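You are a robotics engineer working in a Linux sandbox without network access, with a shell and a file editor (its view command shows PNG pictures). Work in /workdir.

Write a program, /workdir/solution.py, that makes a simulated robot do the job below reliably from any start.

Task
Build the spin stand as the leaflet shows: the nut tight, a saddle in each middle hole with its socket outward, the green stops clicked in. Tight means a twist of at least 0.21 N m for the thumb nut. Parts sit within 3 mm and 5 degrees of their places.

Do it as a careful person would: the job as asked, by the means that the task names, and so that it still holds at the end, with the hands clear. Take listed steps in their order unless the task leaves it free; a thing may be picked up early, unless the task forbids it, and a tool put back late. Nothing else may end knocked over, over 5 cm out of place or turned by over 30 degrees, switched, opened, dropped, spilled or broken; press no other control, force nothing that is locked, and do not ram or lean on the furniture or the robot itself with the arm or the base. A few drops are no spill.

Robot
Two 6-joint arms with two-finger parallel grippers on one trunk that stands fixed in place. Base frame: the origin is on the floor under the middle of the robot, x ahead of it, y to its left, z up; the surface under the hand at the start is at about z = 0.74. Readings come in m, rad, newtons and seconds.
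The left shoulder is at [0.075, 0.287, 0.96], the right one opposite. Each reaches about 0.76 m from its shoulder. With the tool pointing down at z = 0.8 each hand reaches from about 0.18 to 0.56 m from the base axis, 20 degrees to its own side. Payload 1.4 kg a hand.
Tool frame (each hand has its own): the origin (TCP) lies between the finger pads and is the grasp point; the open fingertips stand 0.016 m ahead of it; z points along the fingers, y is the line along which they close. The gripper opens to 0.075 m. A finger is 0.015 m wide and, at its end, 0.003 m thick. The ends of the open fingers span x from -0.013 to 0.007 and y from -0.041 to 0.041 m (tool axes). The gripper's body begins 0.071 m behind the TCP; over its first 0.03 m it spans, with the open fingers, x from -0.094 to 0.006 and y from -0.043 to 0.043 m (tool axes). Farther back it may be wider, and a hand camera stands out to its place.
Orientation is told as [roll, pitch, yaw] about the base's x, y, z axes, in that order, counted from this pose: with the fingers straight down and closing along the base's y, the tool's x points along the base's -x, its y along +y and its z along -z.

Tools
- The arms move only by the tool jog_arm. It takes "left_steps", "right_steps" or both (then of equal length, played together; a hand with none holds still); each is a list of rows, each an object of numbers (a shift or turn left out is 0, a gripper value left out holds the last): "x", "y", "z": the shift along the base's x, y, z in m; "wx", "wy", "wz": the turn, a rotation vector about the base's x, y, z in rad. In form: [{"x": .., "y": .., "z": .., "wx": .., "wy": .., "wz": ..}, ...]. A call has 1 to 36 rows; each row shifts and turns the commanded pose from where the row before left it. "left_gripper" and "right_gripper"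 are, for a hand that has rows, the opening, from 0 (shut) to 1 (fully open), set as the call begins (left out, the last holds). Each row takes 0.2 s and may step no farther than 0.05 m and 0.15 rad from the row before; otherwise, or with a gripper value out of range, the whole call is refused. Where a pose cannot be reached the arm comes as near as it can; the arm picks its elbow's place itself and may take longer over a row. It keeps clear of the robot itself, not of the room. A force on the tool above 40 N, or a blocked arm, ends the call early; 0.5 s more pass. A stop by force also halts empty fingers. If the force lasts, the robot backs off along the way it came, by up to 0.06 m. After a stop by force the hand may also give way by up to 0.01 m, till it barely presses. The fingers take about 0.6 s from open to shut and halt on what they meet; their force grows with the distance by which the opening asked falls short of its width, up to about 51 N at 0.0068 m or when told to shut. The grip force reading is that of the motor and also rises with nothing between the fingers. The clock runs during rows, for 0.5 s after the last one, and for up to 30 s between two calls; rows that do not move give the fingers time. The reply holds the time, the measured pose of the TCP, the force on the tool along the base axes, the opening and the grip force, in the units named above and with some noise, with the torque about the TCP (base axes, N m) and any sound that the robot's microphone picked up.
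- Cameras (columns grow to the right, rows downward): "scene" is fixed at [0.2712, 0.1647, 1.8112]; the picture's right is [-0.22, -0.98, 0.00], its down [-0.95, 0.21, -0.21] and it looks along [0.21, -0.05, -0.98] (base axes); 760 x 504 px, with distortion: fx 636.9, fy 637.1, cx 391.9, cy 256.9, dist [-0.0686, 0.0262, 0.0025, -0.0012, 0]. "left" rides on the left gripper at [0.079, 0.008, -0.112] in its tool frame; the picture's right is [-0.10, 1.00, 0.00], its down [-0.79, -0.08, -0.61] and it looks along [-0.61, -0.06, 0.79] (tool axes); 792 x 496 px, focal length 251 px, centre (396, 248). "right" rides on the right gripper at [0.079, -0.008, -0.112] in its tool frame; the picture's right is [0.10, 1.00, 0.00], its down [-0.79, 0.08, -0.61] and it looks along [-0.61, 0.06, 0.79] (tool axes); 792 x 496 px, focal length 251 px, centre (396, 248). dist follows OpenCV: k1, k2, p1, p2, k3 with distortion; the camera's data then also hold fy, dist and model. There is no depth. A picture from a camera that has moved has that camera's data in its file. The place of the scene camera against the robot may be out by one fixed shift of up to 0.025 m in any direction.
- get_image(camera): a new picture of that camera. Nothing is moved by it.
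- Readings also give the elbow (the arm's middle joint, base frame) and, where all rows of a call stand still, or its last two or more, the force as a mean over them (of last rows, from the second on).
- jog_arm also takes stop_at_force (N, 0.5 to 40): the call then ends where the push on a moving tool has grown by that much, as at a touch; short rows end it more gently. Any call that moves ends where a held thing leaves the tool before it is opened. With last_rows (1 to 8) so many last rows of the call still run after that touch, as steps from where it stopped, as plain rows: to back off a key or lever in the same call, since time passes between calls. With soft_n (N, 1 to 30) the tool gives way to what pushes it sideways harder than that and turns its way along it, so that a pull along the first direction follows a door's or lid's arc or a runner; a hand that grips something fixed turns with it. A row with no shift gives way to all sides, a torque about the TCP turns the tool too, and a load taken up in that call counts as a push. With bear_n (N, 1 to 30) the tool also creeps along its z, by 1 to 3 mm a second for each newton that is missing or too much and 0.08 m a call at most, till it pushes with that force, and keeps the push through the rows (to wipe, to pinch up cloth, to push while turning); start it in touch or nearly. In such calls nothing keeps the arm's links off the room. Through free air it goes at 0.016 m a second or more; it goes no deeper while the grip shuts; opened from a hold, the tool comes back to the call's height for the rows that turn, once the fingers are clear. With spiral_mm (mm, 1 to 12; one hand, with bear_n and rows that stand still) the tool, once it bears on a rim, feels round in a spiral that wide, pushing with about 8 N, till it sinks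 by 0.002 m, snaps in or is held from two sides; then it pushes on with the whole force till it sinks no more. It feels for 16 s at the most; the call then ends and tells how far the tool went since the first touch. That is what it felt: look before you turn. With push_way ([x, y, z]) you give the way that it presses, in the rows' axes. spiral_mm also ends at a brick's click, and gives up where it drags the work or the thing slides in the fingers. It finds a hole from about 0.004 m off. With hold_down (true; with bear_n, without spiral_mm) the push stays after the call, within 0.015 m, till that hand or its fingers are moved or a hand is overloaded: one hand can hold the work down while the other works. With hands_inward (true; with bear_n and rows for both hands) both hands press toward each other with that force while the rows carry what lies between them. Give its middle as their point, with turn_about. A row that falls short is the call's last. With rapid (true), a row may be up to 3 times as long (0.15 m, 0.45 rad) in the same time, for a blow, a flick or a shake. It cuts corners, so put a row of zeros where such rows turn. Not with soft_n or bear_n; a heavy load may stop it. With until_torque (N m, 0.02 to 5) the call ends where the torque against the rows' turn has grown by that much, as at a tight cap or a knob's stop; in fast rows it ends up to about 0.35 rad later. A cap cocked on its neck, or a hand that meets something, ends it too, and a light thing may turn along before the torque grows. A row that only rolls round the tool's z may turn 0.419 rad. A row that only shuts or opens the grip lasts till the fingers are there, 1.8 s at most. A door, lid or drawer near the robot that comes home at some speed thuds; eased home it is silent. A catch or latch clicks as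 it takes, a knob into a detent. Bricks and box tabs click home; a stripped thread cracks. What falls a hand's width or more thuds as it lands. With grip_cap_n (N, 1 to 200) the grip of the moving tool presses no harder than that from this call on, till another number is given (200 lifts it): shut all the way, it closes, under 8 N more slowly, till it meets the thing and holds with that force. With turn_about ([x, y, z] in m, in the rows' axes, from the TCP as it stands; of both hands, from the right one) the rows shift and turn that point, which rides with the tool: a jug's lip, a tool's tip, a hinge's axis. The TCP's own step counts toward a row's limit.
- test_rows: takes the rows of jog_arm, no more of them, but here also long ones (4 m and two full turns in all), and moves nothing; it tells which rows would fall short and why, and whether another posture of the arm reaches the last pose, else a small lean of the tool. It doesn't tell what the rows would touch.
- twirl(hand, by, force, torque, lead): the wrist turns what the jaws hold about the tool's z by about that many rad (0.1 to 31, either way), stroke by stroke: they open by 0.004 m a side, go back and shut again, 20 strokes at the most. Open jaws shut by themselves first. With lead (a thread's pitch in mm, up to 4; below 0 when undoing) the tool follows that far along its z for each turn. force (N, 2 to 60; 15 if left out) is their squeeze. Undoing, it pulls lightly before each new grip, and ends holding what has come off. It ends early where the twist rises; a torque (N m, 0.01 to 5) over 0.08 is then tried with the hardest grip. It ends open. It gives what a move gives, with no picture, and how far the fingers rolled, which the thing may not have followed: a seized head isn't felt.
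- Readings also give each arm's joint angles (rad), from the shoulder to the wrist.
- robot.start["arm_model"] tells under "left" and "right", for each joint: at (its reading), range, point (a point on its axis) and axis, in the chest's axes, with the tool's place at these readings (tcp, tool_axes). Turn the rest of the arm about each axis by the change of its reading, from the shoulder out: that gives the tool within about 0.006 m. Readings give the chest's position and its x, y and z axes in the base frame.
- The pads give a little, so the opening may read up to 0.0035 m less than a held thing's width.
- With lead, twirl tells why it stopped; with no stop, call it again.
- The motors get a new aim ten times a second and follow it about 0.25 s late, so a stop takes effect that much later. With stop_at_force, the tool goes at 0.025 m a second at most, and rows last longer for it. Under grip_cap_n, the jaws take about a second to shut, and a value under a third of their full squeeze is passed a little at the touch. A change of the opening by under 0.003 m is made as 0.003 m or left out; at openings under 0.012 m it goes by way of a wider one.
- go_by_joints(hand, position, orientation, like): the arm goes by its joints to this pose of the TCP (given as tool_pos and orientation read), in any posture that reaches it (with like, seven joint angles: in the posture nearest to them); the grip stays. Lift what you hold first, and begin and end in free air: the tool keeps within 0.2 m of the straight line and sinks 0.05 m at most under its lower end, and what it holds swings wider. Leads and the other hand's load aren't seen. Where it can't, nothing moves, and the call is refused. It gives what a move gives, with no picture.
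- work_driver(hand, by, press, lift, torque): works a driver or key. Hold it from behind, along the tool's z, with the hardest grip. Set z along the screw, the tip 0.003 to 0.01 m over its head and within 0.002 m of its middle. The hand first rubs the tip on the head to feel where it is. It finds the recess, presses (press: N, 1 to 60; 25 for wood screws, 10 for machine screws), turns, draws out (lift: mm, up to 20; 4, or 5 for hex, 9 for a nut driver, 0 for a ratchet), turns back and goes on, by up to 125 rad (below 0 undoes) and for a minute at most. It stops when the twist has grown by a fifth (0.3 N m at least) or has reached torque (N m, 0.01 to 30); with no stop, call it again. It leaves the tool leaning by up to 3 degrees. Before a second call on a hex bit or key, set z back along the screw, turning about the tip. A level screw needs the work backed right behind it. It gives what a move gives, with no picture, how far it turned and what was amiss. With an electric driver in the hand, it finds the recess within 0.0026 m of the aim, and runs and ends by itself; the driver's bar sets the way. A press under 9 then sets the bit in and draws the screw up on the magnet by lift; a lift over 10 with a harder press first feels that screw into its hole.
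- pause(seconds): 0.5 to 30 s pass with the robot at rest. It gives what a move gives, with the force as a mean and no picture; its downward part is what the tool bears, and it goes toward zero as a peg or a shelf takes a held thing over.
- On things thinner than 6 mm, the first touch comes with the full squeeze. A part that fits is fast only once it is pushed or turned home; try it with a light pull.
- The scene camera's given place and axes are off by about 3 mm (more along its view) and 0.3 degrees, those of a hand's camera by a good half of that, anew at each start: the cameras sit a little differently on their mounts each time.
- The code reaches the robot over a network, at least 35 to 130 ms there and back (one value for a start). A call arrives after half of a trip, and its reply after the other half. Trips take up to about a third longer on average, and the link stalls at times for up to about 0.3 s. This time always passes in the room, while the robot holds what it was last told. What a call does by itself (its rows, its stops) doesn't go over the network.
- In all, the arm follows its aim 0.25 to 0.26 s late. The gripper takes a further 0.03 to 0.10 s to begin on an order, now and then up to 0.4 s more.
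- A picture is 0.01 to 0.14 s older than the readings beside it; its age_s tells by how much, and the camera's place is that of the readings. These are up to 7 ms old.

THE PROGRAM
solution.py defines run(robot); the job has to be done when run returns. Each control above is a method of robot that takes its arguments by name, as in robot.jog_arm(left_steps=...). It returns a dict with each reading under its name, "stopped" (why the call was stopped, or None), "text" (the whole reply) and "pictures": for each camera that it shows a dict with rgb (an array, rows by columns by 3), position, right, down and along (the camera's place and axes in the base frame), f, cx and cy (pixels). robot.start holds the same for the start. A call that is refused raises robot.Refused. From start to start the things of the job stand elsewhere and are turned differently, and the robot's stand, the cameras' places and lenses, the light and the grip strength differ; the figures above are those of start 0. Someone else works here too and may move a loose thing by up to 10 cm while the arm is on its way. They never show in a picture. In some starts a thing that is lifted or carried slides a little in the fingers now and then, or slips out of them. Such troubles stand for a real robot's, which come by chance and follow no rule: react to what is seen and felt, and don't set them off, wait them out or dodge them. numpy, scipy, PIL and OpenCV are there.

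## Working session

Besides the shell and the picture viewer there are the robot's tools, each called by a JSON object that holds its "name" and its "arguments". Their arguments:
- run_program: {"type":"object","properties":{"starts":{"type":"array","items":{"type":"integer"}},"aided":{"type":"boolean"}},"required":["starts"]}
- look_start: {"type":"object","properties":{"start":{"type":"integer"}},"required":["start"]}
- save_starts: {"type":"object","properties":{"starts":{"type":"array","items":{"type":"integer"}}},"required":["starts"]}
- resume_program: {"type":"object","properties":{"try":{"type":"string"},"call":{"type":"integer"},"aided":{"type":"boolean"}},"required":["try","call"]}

Start 0 reads:
time: 0.0
left_tool_pos: [0.2542, 0.0989, 1.0084]
left_orientation: [-0.012, 0.0, -0.011]
left_force: [-0.8, 0.4, -0.1]
left_torque: [0.01, 0.01, 0.01]
left_opening: 0.075
left_grasp_force: 0.1
left_joint angles: [0.698, 0.15, 0.0, 1.552, 1.433, 1.562, 0.688]
left_elbow: [0.1051, 0.2621, 1.221]
right_tool_pos: [0.3119, -0.1225, 0.9612]
right_orientation: [0.0, -0.007, 0.01]
right_force: [-0.4, -0.4, -0.1]
right_torque: [0.0, -0.02, 0.01]
right_opening: 0.075
right_grasp_force: 0.0
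right_joint angles: [0.543, 0.276, 0.0, 1.583, 1.276, 1.573, 0.532]
right_elbow: [0.139, -0.252, 1.2139]
chest position: [-0.0001, 0.0001, 0.9599]
chest axes: [[1.0, 0.0, 0.0], [0.0, 1.0, 0.0], [0.0, 0.0, 1.0]]
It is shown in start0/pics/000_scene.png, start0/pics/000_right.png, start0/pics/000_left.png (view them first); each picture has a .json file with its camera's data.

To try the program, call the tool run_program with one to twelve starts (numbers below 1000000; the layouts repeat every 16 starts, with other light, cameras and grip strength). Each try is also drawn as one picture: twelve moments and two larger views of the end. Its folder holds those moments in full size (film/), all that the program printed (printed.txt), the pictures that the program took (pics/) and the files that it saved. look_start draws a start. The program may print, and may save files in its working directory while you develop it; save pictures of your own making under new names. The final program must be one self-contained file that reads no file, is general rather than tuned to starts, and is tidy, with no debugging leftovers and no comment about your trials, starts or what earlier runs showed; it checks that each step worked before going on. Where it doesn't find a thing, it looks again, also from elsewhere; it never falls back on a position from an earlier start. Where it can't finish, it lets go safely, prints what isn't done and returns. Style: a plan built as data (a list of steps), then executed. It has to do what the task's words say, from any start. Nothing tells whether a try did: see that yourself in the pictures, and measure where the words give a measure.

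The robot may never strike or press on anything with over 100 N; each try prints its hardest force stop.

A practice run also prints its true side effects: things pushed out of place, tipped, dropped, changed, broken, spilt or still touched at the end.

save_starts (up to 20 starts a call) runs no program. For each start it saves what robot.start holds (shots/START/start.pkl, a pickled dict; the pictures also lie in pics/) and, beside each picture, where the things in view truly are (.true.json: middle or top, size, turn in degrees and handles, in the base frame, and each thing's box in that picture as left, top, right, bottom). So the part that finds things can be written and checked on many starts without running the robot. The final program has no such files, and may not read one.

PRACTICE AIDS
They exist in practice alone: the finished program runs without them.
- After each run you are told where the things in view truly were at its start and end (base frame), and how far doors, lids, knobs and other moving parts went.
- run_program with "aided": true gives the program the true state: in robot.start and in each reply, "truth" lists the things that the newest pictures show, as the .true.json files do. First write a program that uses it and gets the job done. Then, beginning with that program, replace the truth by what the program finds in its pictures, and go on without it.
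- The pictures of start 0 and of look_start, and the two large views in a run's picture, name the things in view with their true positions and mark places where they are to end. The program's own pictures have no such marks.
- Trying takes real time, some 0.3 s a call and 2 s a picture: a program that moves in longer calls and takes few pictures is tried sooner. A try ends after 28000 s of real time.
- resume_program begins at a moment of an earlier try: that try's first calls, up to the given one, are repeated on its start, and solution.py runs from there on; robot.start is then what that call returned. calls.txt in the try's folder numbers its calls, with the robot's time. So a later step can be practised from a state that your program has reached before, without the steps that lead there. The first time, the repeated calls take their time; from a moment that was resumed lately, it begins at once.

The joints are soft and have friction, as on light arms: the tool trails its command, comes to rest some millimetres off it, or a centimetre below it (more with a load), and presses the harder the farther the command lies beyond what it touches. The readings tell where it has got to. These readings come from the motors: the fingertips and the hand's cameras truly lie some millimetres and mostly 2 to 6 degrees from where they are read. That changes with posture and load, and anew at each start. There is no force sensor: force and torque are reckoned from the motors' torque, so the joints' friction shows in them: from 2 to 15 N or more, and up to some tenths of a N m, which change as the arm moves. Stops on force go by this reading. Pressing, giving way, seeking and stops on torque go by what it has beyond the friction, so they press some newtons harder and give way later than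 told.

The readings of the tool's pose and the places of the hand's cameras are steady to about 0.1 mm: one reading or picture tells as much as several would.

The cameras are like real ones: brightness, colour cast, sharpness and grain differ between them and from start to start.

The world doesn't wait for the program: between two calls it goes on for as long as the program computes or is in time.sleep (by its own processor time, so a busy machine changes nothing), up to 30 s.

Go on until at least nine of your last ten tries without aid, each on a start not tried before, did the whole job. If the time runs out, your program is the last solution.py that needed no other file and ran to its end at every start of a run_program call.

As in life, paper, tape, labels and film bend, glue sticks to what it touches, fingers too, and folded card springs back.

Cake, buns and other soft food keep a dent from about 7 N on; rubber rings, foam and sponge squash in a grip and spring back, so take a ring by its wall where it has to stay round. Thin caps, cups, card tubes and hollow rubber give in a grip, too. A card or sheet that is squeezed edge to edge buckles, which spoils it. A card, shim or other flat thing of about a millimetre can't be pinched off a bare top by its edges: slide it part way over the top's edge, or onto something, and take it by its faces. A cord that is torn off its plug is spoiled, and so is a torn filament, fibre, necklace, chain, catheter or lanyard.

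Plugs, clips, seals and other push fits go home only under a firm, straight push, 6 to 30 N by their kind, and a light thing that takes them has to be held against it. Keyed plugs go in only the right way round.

```bash
cd /workdir; ls -laR . | head -50; cat start0/pics/*.json; nproc; free -g; python3 -V; pip list 2>/dev/null
```

```text
.:
total 16
drwxr-xr-x  4 agent agent 4096 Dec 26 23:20 .
drwxr-xr-x 22 root  root  4096 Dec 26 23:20 ..
drwxr-xr-x  2 agent agent 4096 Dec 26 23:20 pics
drwxr-xr-x  3 agent agent 4096 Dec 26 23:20 start0

./pics:
total 8
drwxr-xr-x 2 agent agent 4096 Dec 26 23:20 .
drwxr-xr-x 4 agent agent 4096 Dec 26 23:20 ..

./start0:
total 12
drwxr-xr-x 3 agent agent 4096 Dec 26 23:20 .
drwxr-xr-x 4 agent agent 4096 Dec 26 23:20 ..
drwxr-xr-x 2 agent agent 4096 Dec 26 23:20 pics

./start0/pics:
total 1684
drwxr-xr-x 2 agent agent   4096 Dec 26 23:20 .
drwxr-xr-x 3 agent agent   4096 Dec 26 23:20 ..
-rw-r--r-- 1 agent agent    198 Jan  1  1970 000_left.json
-rw-r--r-- 1 agent agent 581960 Jan  1  1970 000_left.png
-rw-r--r-- 1 agent agent    199 Jan  1  1970 000_right.json
-rw-r--r-- 1 agent agent 590823 Jan  1  1970 000_right.png
-rw-r--r-- 1 agent agent    278 Jan  1  1970 000_scene.json
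-rw-r--r-- 1 agent agent 522953 Jan  1  1970 000_scene.png
{"position": [0.175, 0.1092, 1.1206], "right": [0.1051, 0.9944, -0.0123], "down": [0.7856, -0.0754, 0.6141], "along": [0.6097, -0.0742, -0.7892], "f": 250.6, "cx": 396.0, "cy": 248.0, "age_s": 0.12}{"position": [0.2326, -0.1313, 1.0732], "right": [-0.1101, 0.9939, 0.0002], "down": [0.7817, 0.0865, 0.6176], "along": [0.6138, 0.0682, -0.7865], "f": 250.6, "cx": 396.0, "cy": 248.0, "age_s": 0.107}{"position": [0.2712, 0.1647, 1.8112], "right": [-0.2156, -0.9765, 0.0], "down": [-0.9544, 0.2108, -0.2113], "along": [0.2063, -0.0456, -0.9774], "f": 636.9, "cx": 391.9, "cy": 256.9, "fy": 637.1, "dist": [-0.0686, 0.0262, 0.0025, -0.0012, 0], "model": "radial", "age_s": 0.115}2
               total        used        free      shared  buff/cache   available
Mem:               3           0           3           0           0           3
Swap:              0           0           0
Python 3.13.15
```

View /workdir/start0/pics/000_scene.png

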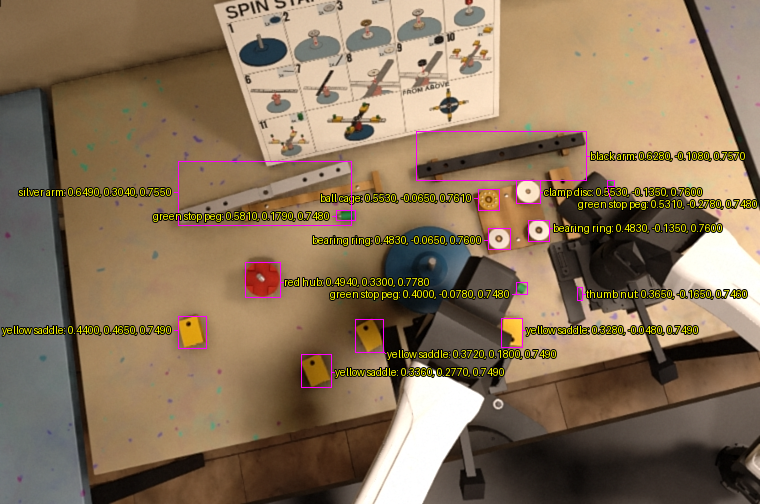

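View /workdir/start0/pics/000_right.png

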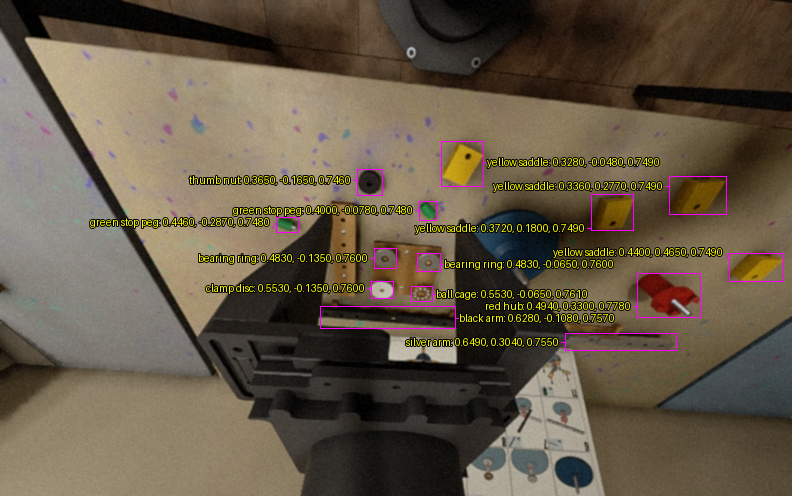

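View /workdir/start0/pics/000_left.png

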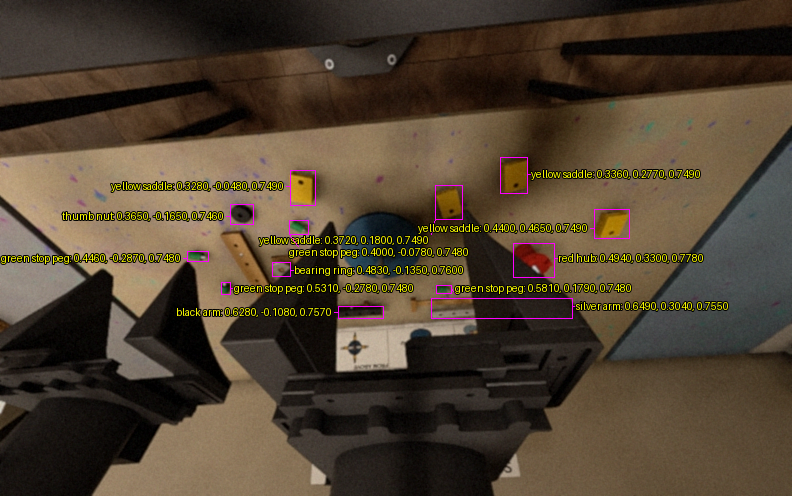

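{"name": "save_starts", "arguments": {"starts": [0,1,2,3,4,5,6,7,8,9,10,11,12,13,14,15]}}

```text
shots/0: start.pkl, pics/000_scene.true.json, pics/000_right.true.json, pics/000_left.true.json
shots/1: start.pkl, pics/000_scene.true.json, pics/000_right.true.json, pics/000_left.true.json
shots/2: start.pkl, pics/000_scene.true.json, pics/000_right.true.json, pics/000_left.true.json
shots/3: start.pkl, pics/000_scene.true.json, pics/000_right.true.json, pics/000_left.true.json
shots/4: start.pkl, pics/000_scene.true.json, pics/000_right.true.json, pics/000_left.true.json
shots/5: start.pkl, pics/000_scene.true.json, pics/000_right.true.json, pics/000_left.true.json
shots/6: start.pkl, pics/000_scene.true.json, pics/000_right.true.json, pics/000_left.true.json
shots/7: start.pkl, pics/000_scene.true.json, pics/000_right.true.json, pics/000_left.true.json
shots/8: start.pkl, pics/000_scene.true.json, pics/000_right.true.json, pics/000_left.true.json
shots/9: start.pkl, pics/000_scene.true.json, pics/000_right.true.json, pics/000_left.true.json
shots/10: start.pkl, pics/000_scene.true.json, pics/000_right.true.json, pics/000_left.true.json
shots/11: start.pkl, pics/000_scene.true.json, pics/000_right.true.json, pics/000_left.true.json
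shots/12: start.pkl, pics/000_scene.true.json, pics/000_right.true.json, pics/000_left.true.json
shots/13: start.pkl, pics/000_scene.true.json, pics/000_right.true.json, pics/000_left.true.json
shots/14: start.pkl, pics/000_scene.true.json, pics/000_right.true.json, pics/000_left.true.json
shots/15: start.pkl, pics/000_scene.true.json, pics/000_right.true.json, pics/000_left.true.json
```

```bash
cd /workdir; python3 -c "
import numpy, scipy, cv2, PIL
print(numpy.__version__, scipy.__version__, cv2.__version__, PIL.__version__)
import importlib.metadata as m
print([d.name for d in m.distributions()])
"; which gcc g++ cc
```

```text
2.3.5 1.16.1 4.12.0 12.3.0
['opencv-python-headless', 'PyOpenGL', 'scipy', 'pillow', 'fsspec', 'numpy', 'absl-py', 'glfw', 'mujoco', 'etils', 'typing_extensions', 'importlib_resources', 'zipp']which: no gcc in (/usr/local/sbin:/usr/local/bin:/usr/sbin:/usr/bin:/sbin:/bin)
which: no g++ in (/usr/local/sbin:/usr/local/bin:/usr/sbin:/usr/bin:/sbin:/bin)
which: no cc in (/usr/local/sbin:/usr/local/bin:/usr/sbin:/usr/bin:/sbin:/bin)
```

```bash
cd /workdir; ls shots/0 shots/0/pics; cat shots/0/pics/000_scene.true.json; echo; cat shots/0/pics/000_right.true.json; python3 -c "
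import pickle
d=pickle.load(open('shots/0/start.pkl','rb'))
for k,v in d.items():
    if k=='pictures':
        for c,p in v.items(): print(c,{a:(b.shape if hasattr(b,'shape') and b.ndim>1 else b) for a,b in p.items()})
    else: print(k,repr(v))
"
```

```text
shots/0:
pics
start.pkl

shots/0/pics:
000_left.json
000_left.png
000_left.true.json
000_right.json
000_right.png
000_right.true.json
000_scene.json
000_scene.png
000_scene.true.json
{"time_s": 0.0, "things": [{"name": "bearing ring", "centre": [0.483, -0.065, 0.76], "size": [0.036, 0.036, 0.004], "yaw": -90.0, "tilt": 0, "foot_top_z": [0.758, 0.762], "box": [488, 228, 510, 249]}, {"name": "ball cage", "centre": [0.553, -0.065, 0.761], "size": [0.036, 0.036, 0.006], "yaw": -90.0, "tilt": 0, "foot_top_z": [0.758, 0.764], "box": [478, 189, 499, 210]}, {"name": "bearing ring", "centre": [0.483, -0.135, 0.76], "size": [0.036, 0.036, 0.004], "yaw": -90.0, "tilt": 0, "foot_top_z": [0.758, 0.762], "box": [528, 220, 549, 241]}, {"name": "red hub", "centre": [0.494, 0.33, 0.778], "size": [0.056, 0.056, 0.077], "yaw": 166.0, "tilt": 0, "foot_top_z": [0.74, 0.817], "box": [245, 262, 280, 297]}, {"name": "silver arm", "centre": [0.649, 0.304, 0.755], "size": [0.3, 0.022, 0.01], "yaw": 96.0, "tilt": 4, "foot_top_z": [0.74, 0.77], "box": [178, 161, 351, 225]}, {"name": "black arm", "centre": [0.628, -0.108, 0.757], "size": [0.3, 0.022, 0.01], "yaw": -90.0, "tilt": 0, "foot_top_z": [0.752, 0.762], "box": [416, 131, 586, 180]}, {"name": "clamp disc", "centre": [0.553, -0.135, 0.76], "size": [0.04, 0.04, 0.004], "yaw": -90.0, "tilt": 0, "foot_top_z": [0.758, 0.762], "box": [516, 180, 540, 203]}, {"name": "yellow saddle", "centre": [0.328, -0.048, 0.749], "size": [0.044, 0.032, 0.019], "yaw": 163.0, "tilt": 0, "foot_top_z": [0.74,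 0.759], "box": [501, 318, 522, 347]}, {"name": "yellow saddle", "centre": [0.336, 0.277, 0.749], "size": [0.044, 0.032, 0.019], "yaw": 12.0, "tilt": 0, "foot_top_z": [0.74, 0.759], "box": [301, 354, 331, 387]}, {"name": "yellow saddle", "centre": [0.372, 0.18, 0.749], "size": [0.044, 0.032, 0.019], "yaw": 16.0, "tilt": 0, "foot_top_z": [0.74, 0.759], "box": [355, 319, 383, 352]}, {"name": "yellow saddle", "centre": [0.44, 0.465, 0.749], "size": [0.044, 0.032, 0.019], "yaw": 5.0, "tilt": 0, "foot_top_z": [0.74, 0.759], "box": [178, 316, 206, 348]}, {"name": "thumb nut", "centre": [0.365, -0.165, 0.746], "size": [0.032, 0.032, 0.013], "yaw": 49.0, "tilt": 0, "foot_top_z": [0.74, 0.753], "box": [577, 287, 582, 300]}, {"name": "green stop peg", "centre": [0.581, 0.179, 0.748], "size": [0.016, 0.016, 0.03], "yaw": 82.0, "tilt": 90, "foot_top_z": [0.74, 0.756], "box": [336, 210, 355, 220]}, {"name": "green stop peg", "centre": [0.4, -0.078, 0.748], "size": [0.016, 0.016, 0.03], "yaw": 47.0, "tilt": 90, "foot_top_z": [0.74, 0.756], "box": [516, 282, 527, 294]}, {"name": "green stop peg", "centre": [0.446, -0.287, 0.748], "size": [0.016, 0.016, 0.03], "yaw": 71.0, "tilt": 90, "foot_top_z": [0.74, 0.756]}, {"name": "green stop peg", "centre": [0.531, -0.278, 0.748], "size": [0.016, 0.016, 0.03], "yaw": 154.0, "tilt": 90, "foot_top_z": [0.74, 0.756], "box": [607, 180, 614, 186]}]}
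{"time_s": 0.0, "things": [{"name": "bearing ring", "centre": [0.483, -0.065, 0.76], "size": [0.036, 0.036, 0.004], "yaw": -90.0, "tilt": 0, "foot_top_z": [0.758, 0.762], "box": [417, 253, 440, 271]}, {"name": "ball cage", "centre": [0.553, -0.065, 0.761], "size": [0.036, 0.036, 0.006], "yaw": -90.0, "tilt": 0, "foot_top_z": [0.758, 0.764], "box": [411, 286, 432, 301]}, {"name": "bearing ring", "centre": [0.483, -0.135, 0.76], "size": [0.036, 0.036, 0.004], "yaw": -90.0, "tilt": 0, "foot_top_z": [0.758, 0.762], "box": [374, 248, 396, 268]}, {"name": "red hub", "centre": [0.494, 0.33, 0.778], "size": [0.056, 0.056, 0.077], "yaw": 166.0, "tilt": 0, "foot_top_z": [0.74, 0.817], "box": [637, 273, 700, 317]}, {"name": "silver arm", "centre": [0.649, 0.304, 0.755], "size": [0.3, 0.022, 0.01], "yaw": 96.0, "tilt": 4, "foot_top_z": [0.74, 0.77], "box": [565, 333, 676, 350]}, {"name": "black arm", "centre": [0.628, -0.108, 0.757], "size": [0.3, 0.022, 0.01], "yaw": -90.0, "tilt": 0, "foot_top_z": [0.752, 0.762], "box": [320, 306, 455, 328]}, {"name": "clamp disc", "centre": [0.553, -0.135, 0.76], "size": [0.04, 0.04, 0.004], "yaw": -90.0, "tilt": 0, "foot_top_z": [0.758, 0.762], "box": [371, 281, 393, 298]}, {"name": "yellow saddle", "centre": [0.328, -0.048, 0.749], "size": [0.044, 0.032, 0.019], "yaw": 163.0, "tilt": 0, "foot_top_z": [0.74, 0.759], "box": [441, 141, 483, 186]}, {"name": "yellow saddle", "centre": [0.336, 0.277, 0.749], "size": [0.044, 0.032, 0.019], "yaw": 12.0, "tilt": 0, "foot_top_z": [0.74, 0.759], "box": [669, 176, 726, 214]}, {"name": "yellow saddle", "centre": [0.372, 0.18, 0.749], "size": [0.044, 0.032, 0.019], "yaw": 16.0, "tilt": 0, "foot_top_z": [0.74, 0.759], "box": [591, 194, 633, 230]}, {"name": "yellow saddle", "centre": [0.44, 0.465, 0.749], "size":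 [0.044, 0.032, 0.019], "yaw": 5.0, "tilt": 0, "foot_top_z": [0.74, 0.759], "box": [729, 253, 783, 281]}, {"name": "thumb nut", "centre": [0.365, -0.165, 0.746], "size": [0.032, 0.032, 0.013], "yaw": 49.0, "tilt": 0, "foot_top_z": [0.74, 0.753], "box": [357, 169, 382, 195]}, {"name": "green stop peg", "centre": [0.581, 0.179, 0.748], "size": [0.016, 0.016, 0.03], "yaw": 82.0, "tilt": 90, "foot_top_z": [0.74, 0.756]}, {"name": "green stop peg", "centre": [0.4, -0.078, 0.748], "size": [0.016, 0.016, 0.03], "yaw": 47.0, "tilt": 90, "foot_top_z": [0.74, 0.756], "box": [419, 201, 436, 220]}, {"name": "green stop peg", "centre": [0.446, -0.287, 0.748], "size": [0.016, 0.016, 0.03], "yaw": 71.0, "tilt": 90, "foot_top_z": [0.74, 0.756], "box": [276, 217, 298, 232]}, {"name": "green stop peg", "centre": [0.531, -0.278, 0.748], "size": [0.016, 0.016, 0.03], "yaw": 154.0, "tilt": 90, "foot_top_z": [0.74, 0.756]}]}stopped None
text 'time: 0.0\nleft_tool_pos: [0.2542, 0.0989, 1.0084]\nleft_orientation: [-0.012, 0.0, -0.011]\nleft_force: [-0.8, 0.4, -0.1]\nleft_torque: [0.01, 0.01, 0.01]\nleft_opening: 0.075\nleft_grasp_force: 0.1\nleft_joint angles: [0.698, 0.15, 0.0, 1.552, 1.433, 1.562, 0.688]\nleft_elbow: [0.1051, 0.2621, 1.221]\nright_tool_pos: [0.3119, -0.1225, 0.9612]\nright_orientation: [0.0, -0.007, 0.01]\nright_force: [-0.4, -0.4, -0.1]\nright_torque: [0.0, -0.02, 0.01]\nright_opening: 0.075\nright_grasp_force: 0.0\nright_joint angles: [0.543, 0.276, 0.0, 1.583, 1.276, 1.573, 0.532]\nright_elbow: [0.139, -0.252, 1.2139]\nchest position: [-0.0001, 0.0001, 0.9599]\nchest axes: [[1.0, 0.0, 0.0], [0.0, 1.0, 0.0], [0.0, 0.0, 1.0]]'
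time 0.0
left_tool_pos [0.2542, 0.0989, 1.0084]
left_orientation [-0.012, 0.0, -0.011]
left_force [-0.8, 0.4, -0.1]
left_torque [0.01, 0.01, 0.01]
left_opening 0.075
left_grasp_force 0.1
left_joint angles [0.698, 0.15, 0.0, 1.552, 1.433, 1.562, 0.688]
left_elbow [0.1051, 0.2621, 1.221]
right_tool_pos [0.3119, -0.1225, 0.9612]
right_orientation [0.0, -0.007, 0.01]
right_force [-0.4, -0.4, -0.1]
right_torque [0.0, -0.02, 0.01]
right_opening 0.075
right_grasp_force 0.0
right_joint angles [0.543, 0.276, 0.0, 1.583, 1.276, 1.573, 0.532]
right_elbow [0.139, -0.252, 1.2139]
chest position [-0.0001, 0.0001, 0.9599]
chest axes [[1.0, 0.0, 0.0], [0.0, 1.0, 0.0], [0.0, 0.0, 1.0]]
scene {'position': array([0.2712, 0.1647, 1.8112]), 'right': array([-0.2156, -0.9765,  0.    ]), 'down': array([-0.9544,  0.2108, -0.2113]), 'along': array([ 0.2063, -0.0456, -0.9774]), 'f': 636.9, 'cx': 391.9, 'cy': 256.9, 'fy': 637.1, 'dist': array([-0.0686,  0.0262,  0.0025, -0.0012,  0.    ]), 'model': 'radial', 'age_s': 0.115, 'rgb': (504, 760, 3)}
right {'position': array([ 0.2326, -0.1313,  1.0732]), 'right': array([-1.101e-01,  9.939e-01,  2.000e-04]), 'down': array([0.7817, 0.0865, 0.6176]), 'along': array([ 0.6138,  0.0682, -0.7865]), 'f': 250.6, 'cx': 396.0, 'cy': 248.0, 'age_s': 0.107, 'rgb': (496, 792, 3)}
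left {'position': array([0.175 , 0.1092, 1.1206]), 'right': array([ 0.1051,  0.9944, -0.0123]), 'down': array([ 0.7856, -0.0754,  0.6141]), 'along': array([ 0.6097, -0.0742, -0.7892]), 'f': 250.6, 'cx': 396.0, 'cy': 248.0, 'age_s': 0.12, 'rgb': (496, 792, 3)}
arm_model {'left': {'at': [0.69743, 0.14957, 0.0, 1.55142, 1.43222, 1.56155, 0.68749], 'range': [[-2.58309, 3.01942], [-1.53589, 2.05949], [0.0, 0.0], [0.03491, 3.05433], [-1.53589, 1.53589], [0.03491, 3.10669], [-2.05949, 2.05949]], 'point': [[0.06, 0.3, -0.0409], [0.0753, 0.2871, 0.0], [0.0753, 0.2871, 0.0], [0.1055, 0.2619, 0.2611], [0.2977, 0.1009, 0.2887], [0.3284, 0.0751, 0.215], [0.2982, 0.1, 0.1794]], 'axis': [[0.0, 0.0, -1.0], [0.6422, 0.7665, 0.0], [0.0, 0.0, 0.0], [0.6422, 0.7665, 0.0], [0.6422, 0.7665, 0.0], [0.7665, -0.6422, 0.0084], [-0.0005, 0.0124, 0.9999]], 'slides': [False, False, False, False, False, False, False], 'tcp': [0.2542, 0.0988, 0.0484], 'tool_axes': [[-1.0, 0.01, -0.0006], [0.01, 0.9999, -0.0124], [0.0005, -0.0124, -0.9999]]}, 'right': {'at': [0.54262, 0.27663, 0.0, 1.58301, 1.27636, 1.57324, 0.5325], 'range': [[-2.58309, 3.01942], [-1.53589, 2.05949], [0.0, 0.0], [0.03491, 3.05433], [-1.53589, 1.53589], [0.03491, 3.10669], [-2.05949, 2.05949]], 'point': [[0.06, -0.3, -0.0409], [0.0771, -0.2897, 0.0], [0.0771, -0.2897, 0.0], [0.1389, -0.2524, 0.254], [0.3546, -0.1223, 0.2417], [0.3888, -0.1017, 0.1679], [0.3552, -0.1221, 0.1324]], 'axis': [[0.0, 0.0, 1.0], [-0.5164, 0.8564, 0.0], [0.0, 0.0, 0.0], [-0.5164, 0.8564, 0.0], [-0.5164, 0.8564, 0.0], [-0.8563, -0.5164, -0.0057], [0.0061, 0.0009, -1.0]], 'slides': [False, False, False, False, False, False, False], 'tcp': [0.312, -0.1224, 0.0011], 'tool_axes': [[-0.9999, -0.01, -0.0061], [-0.01, 1.0, 0.0008], [0.0061, 0.0009, -1.0]]}}
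```

```bash
cd /workdir; mkdir -p tmp; python3 -c "
import cv2, numpy as np
ims=[cv2.imread(f'shots/{i}/pics/000_scene.png') for i in range(16)]
for k in range(4):
    a=np.vstack([np.hstack(ims[k*4:k*4+2]),np.hstack(ims[k*4+2:k*4+4])])
    cv2.imwrite(f'tmp/m{k}.png',a)
cv2.imwrite('tmp/leaf0.png',cv2.resize(ims[0][0:180,200:520],None,fx=5,fy=5,interpolation=cv2.INTER_CUBIC))
"
```

```text
(no output)
```

View /workdir/tmp/m0.png

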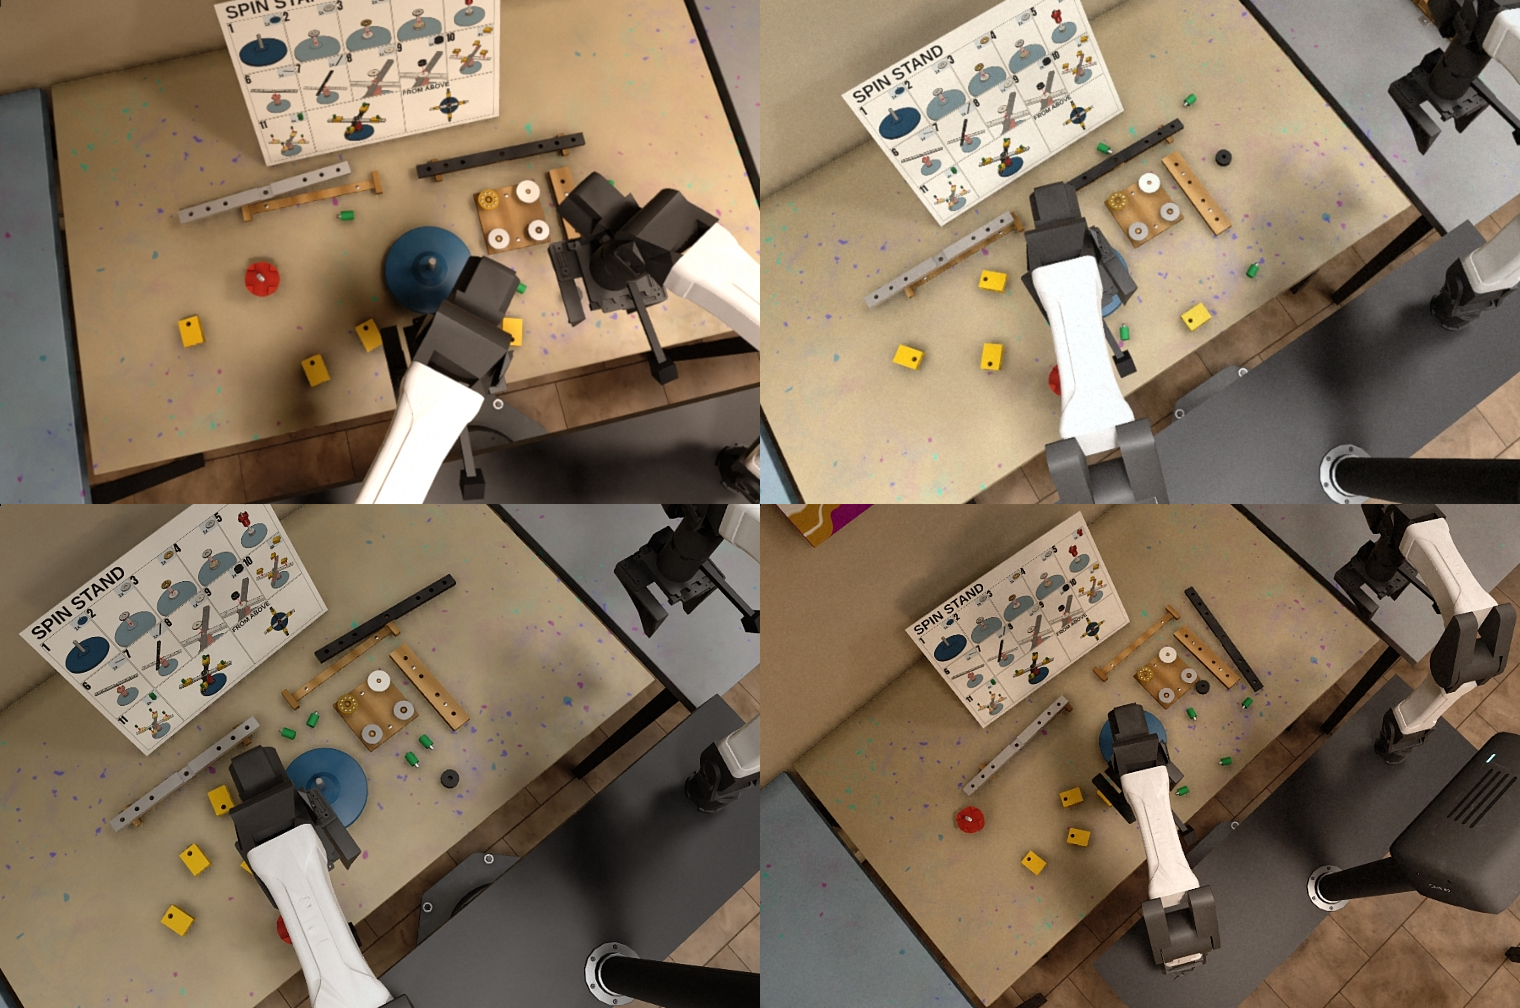

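View /workdir/tmp/leaf0.png

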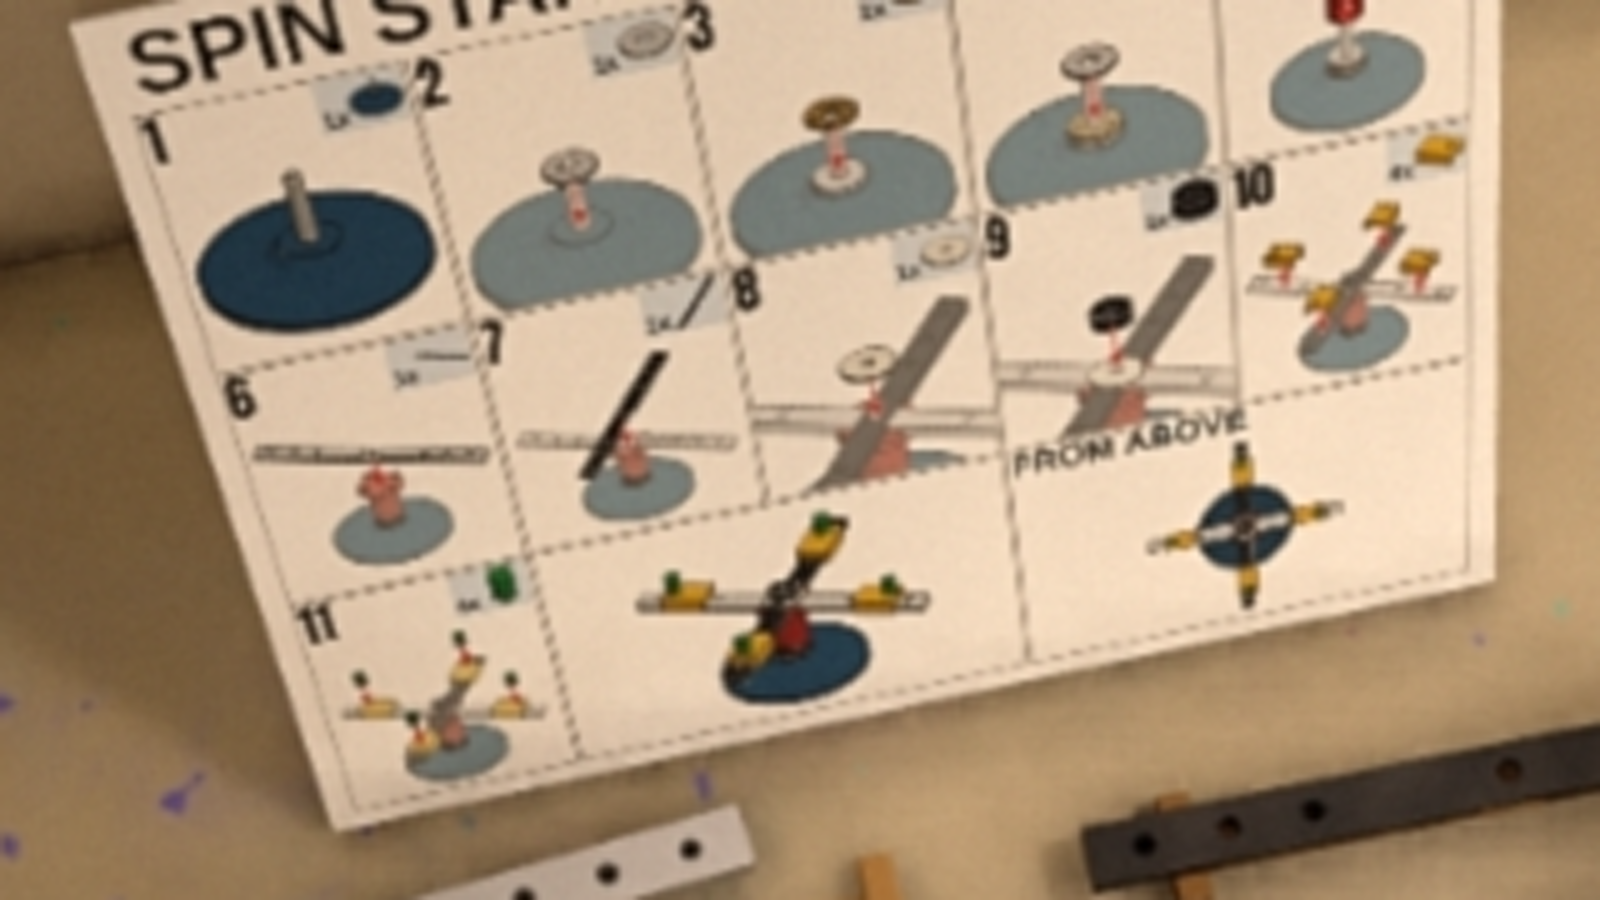

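View /workdir/tmp/m1.png

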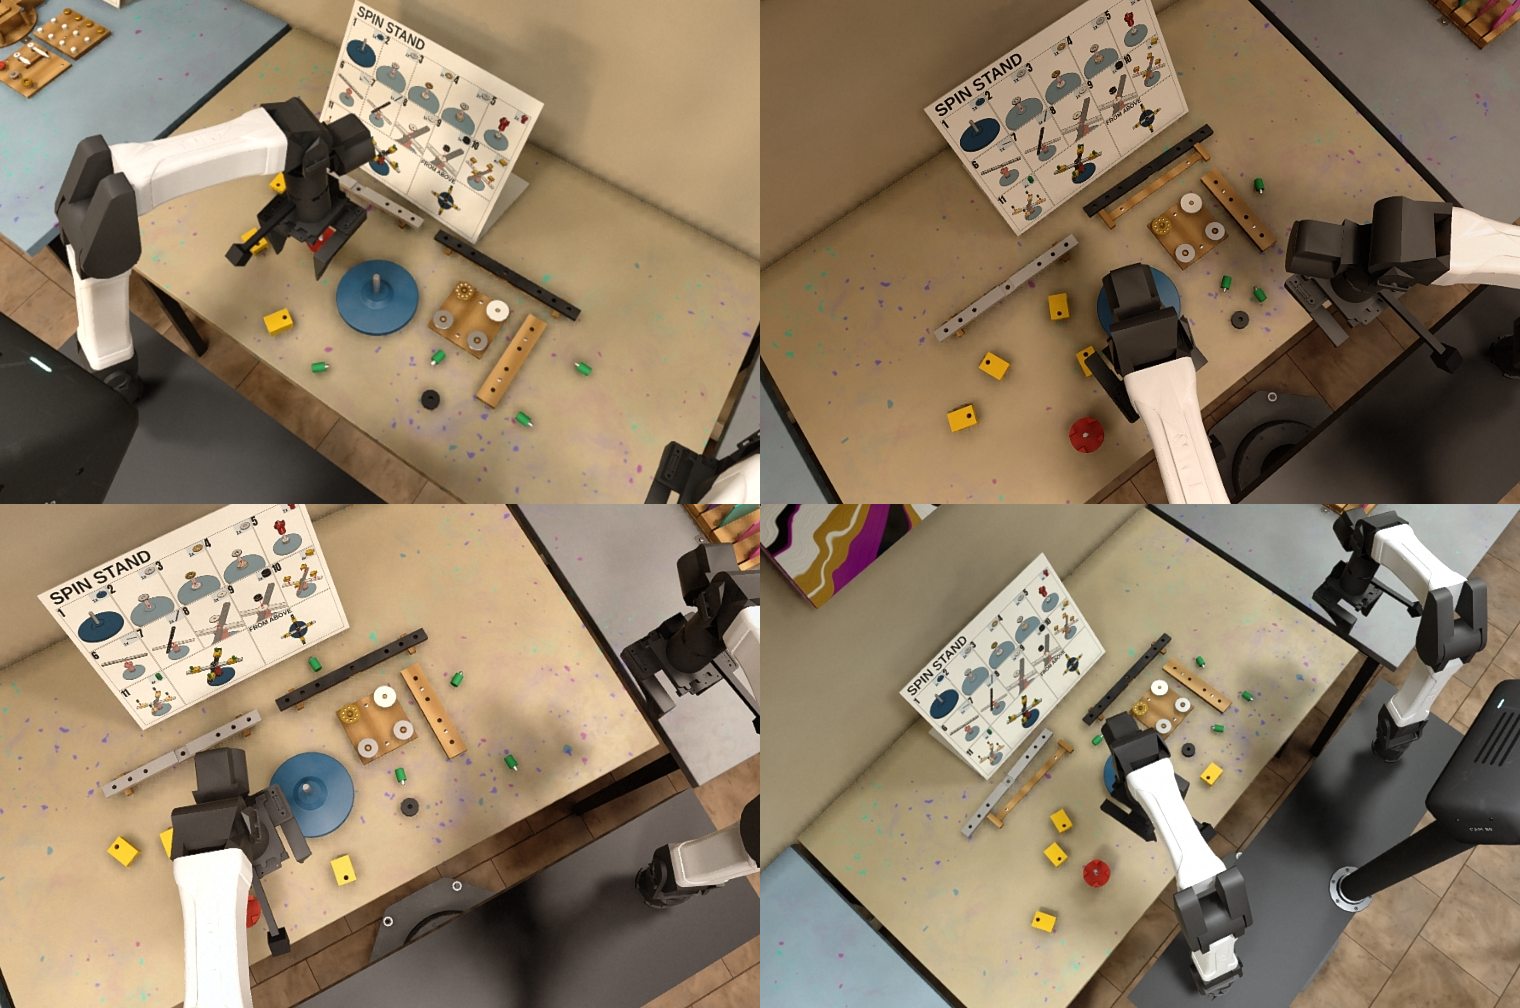

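View /workdir/tmp/m2.png

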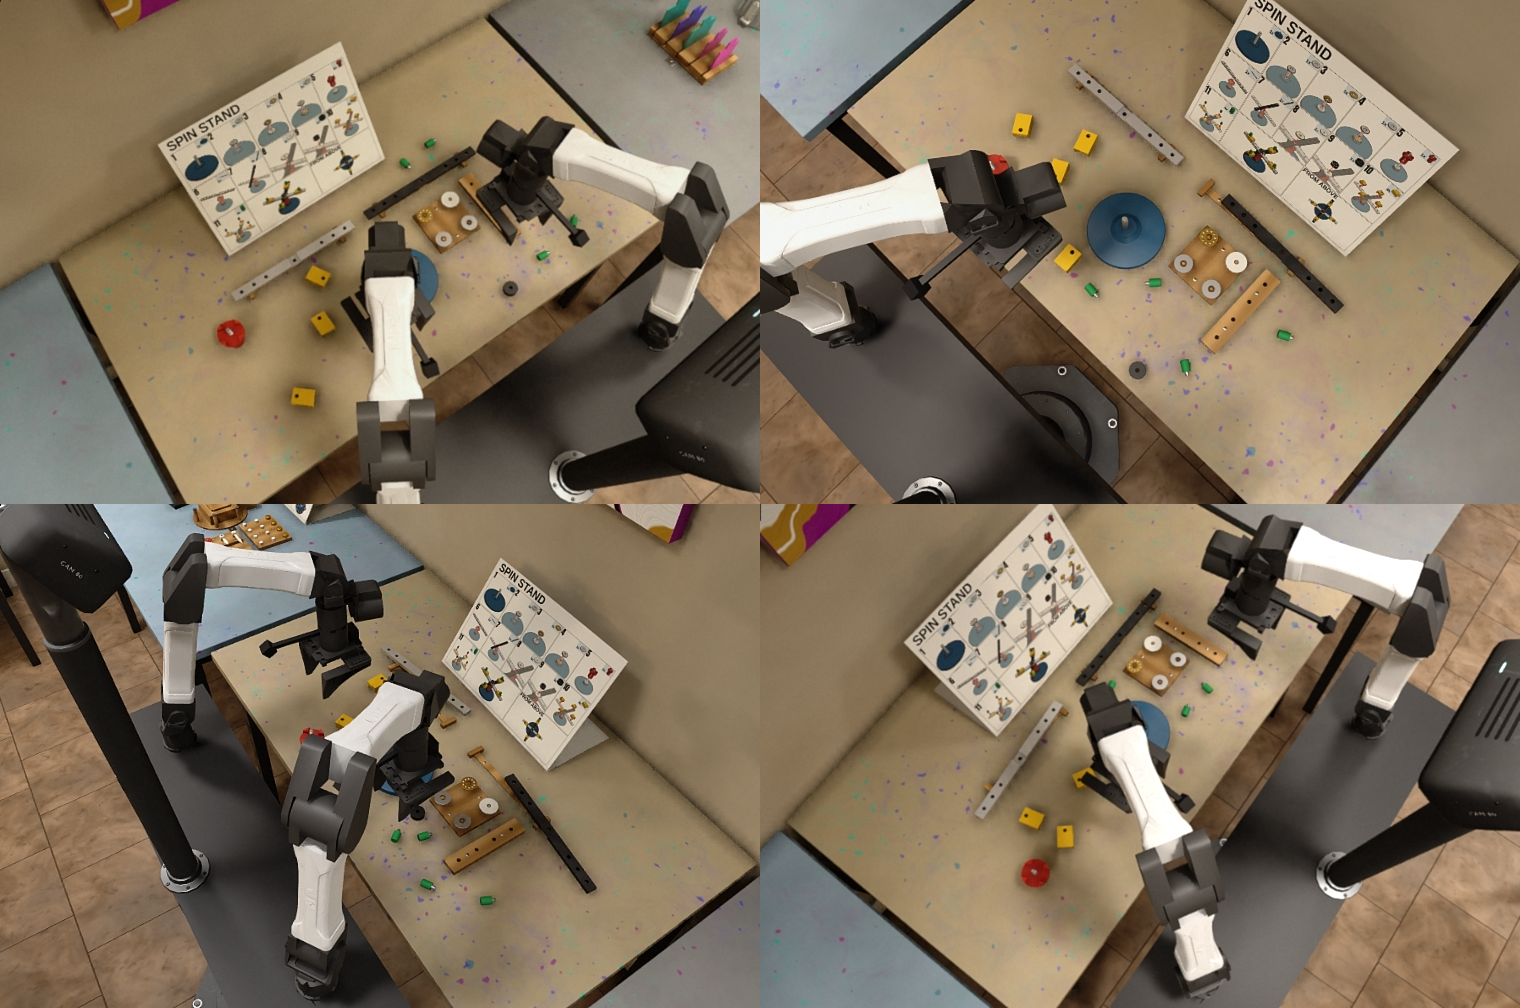

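View /workdir/tmp/m3.png

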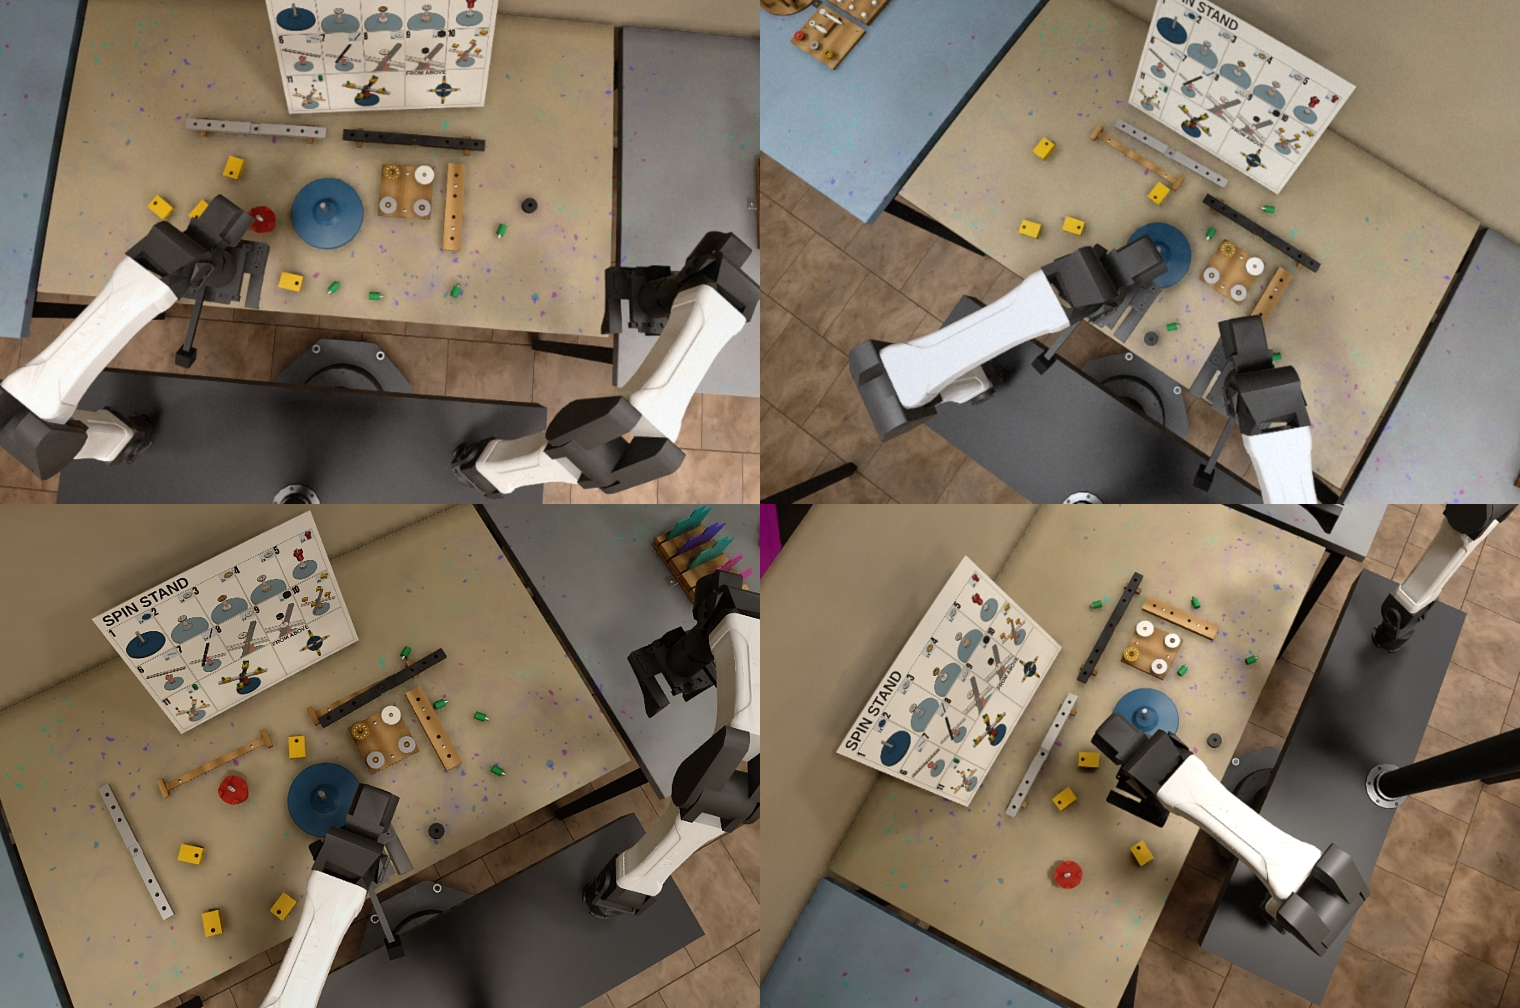

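{"name": "look_start", "arguments": {"start": 2}}

```text
time: 0.0
left_tool_pos: [0.3127, 0.2437, 0.961]
left_orientation: [0.003, -0.005, -0.009]
left_force: [-0.4, -0.3, -0.3]
left_torque: [-0.01, -0.01, -0.01]
left_opening: 0.075
left_grasp_force: 0.1
left_joint angles: [0.19, 0.112, 0.0, 1.784, 1.243, 1.574, 0.182]
left_elbow: [0.108, 0.2909, 1.222]
right_tool_pos: [0.296, -0.4003, 0.9588]
right_orientation: [-0.005, 0.008, -0.009]
right_force: [0.4, 0.4, -0.4]
right_torque: [-0.04, 0.04, -0.04]
right_opening: 0.075
right_grasp_force: 0.1
right_joint angles: [-0.342, 0.106, 0.0, 1.798, 1.244, 1.578, -0.332]
right_elbow: [0.1051, -0.3159, 1.2219]
chest position: [-0.0, 0.0001, 0.96]
chest axes: [[1.0, 0.0, 0.0], [0.0, 1.0, 0.0], [0.0, 0.0, 1.0]]
pictures: runs/002_start2/pics/000_scene.png, runs/002_start2/pics/000_right.png, runs/002_start2/pics/000_left.png
```

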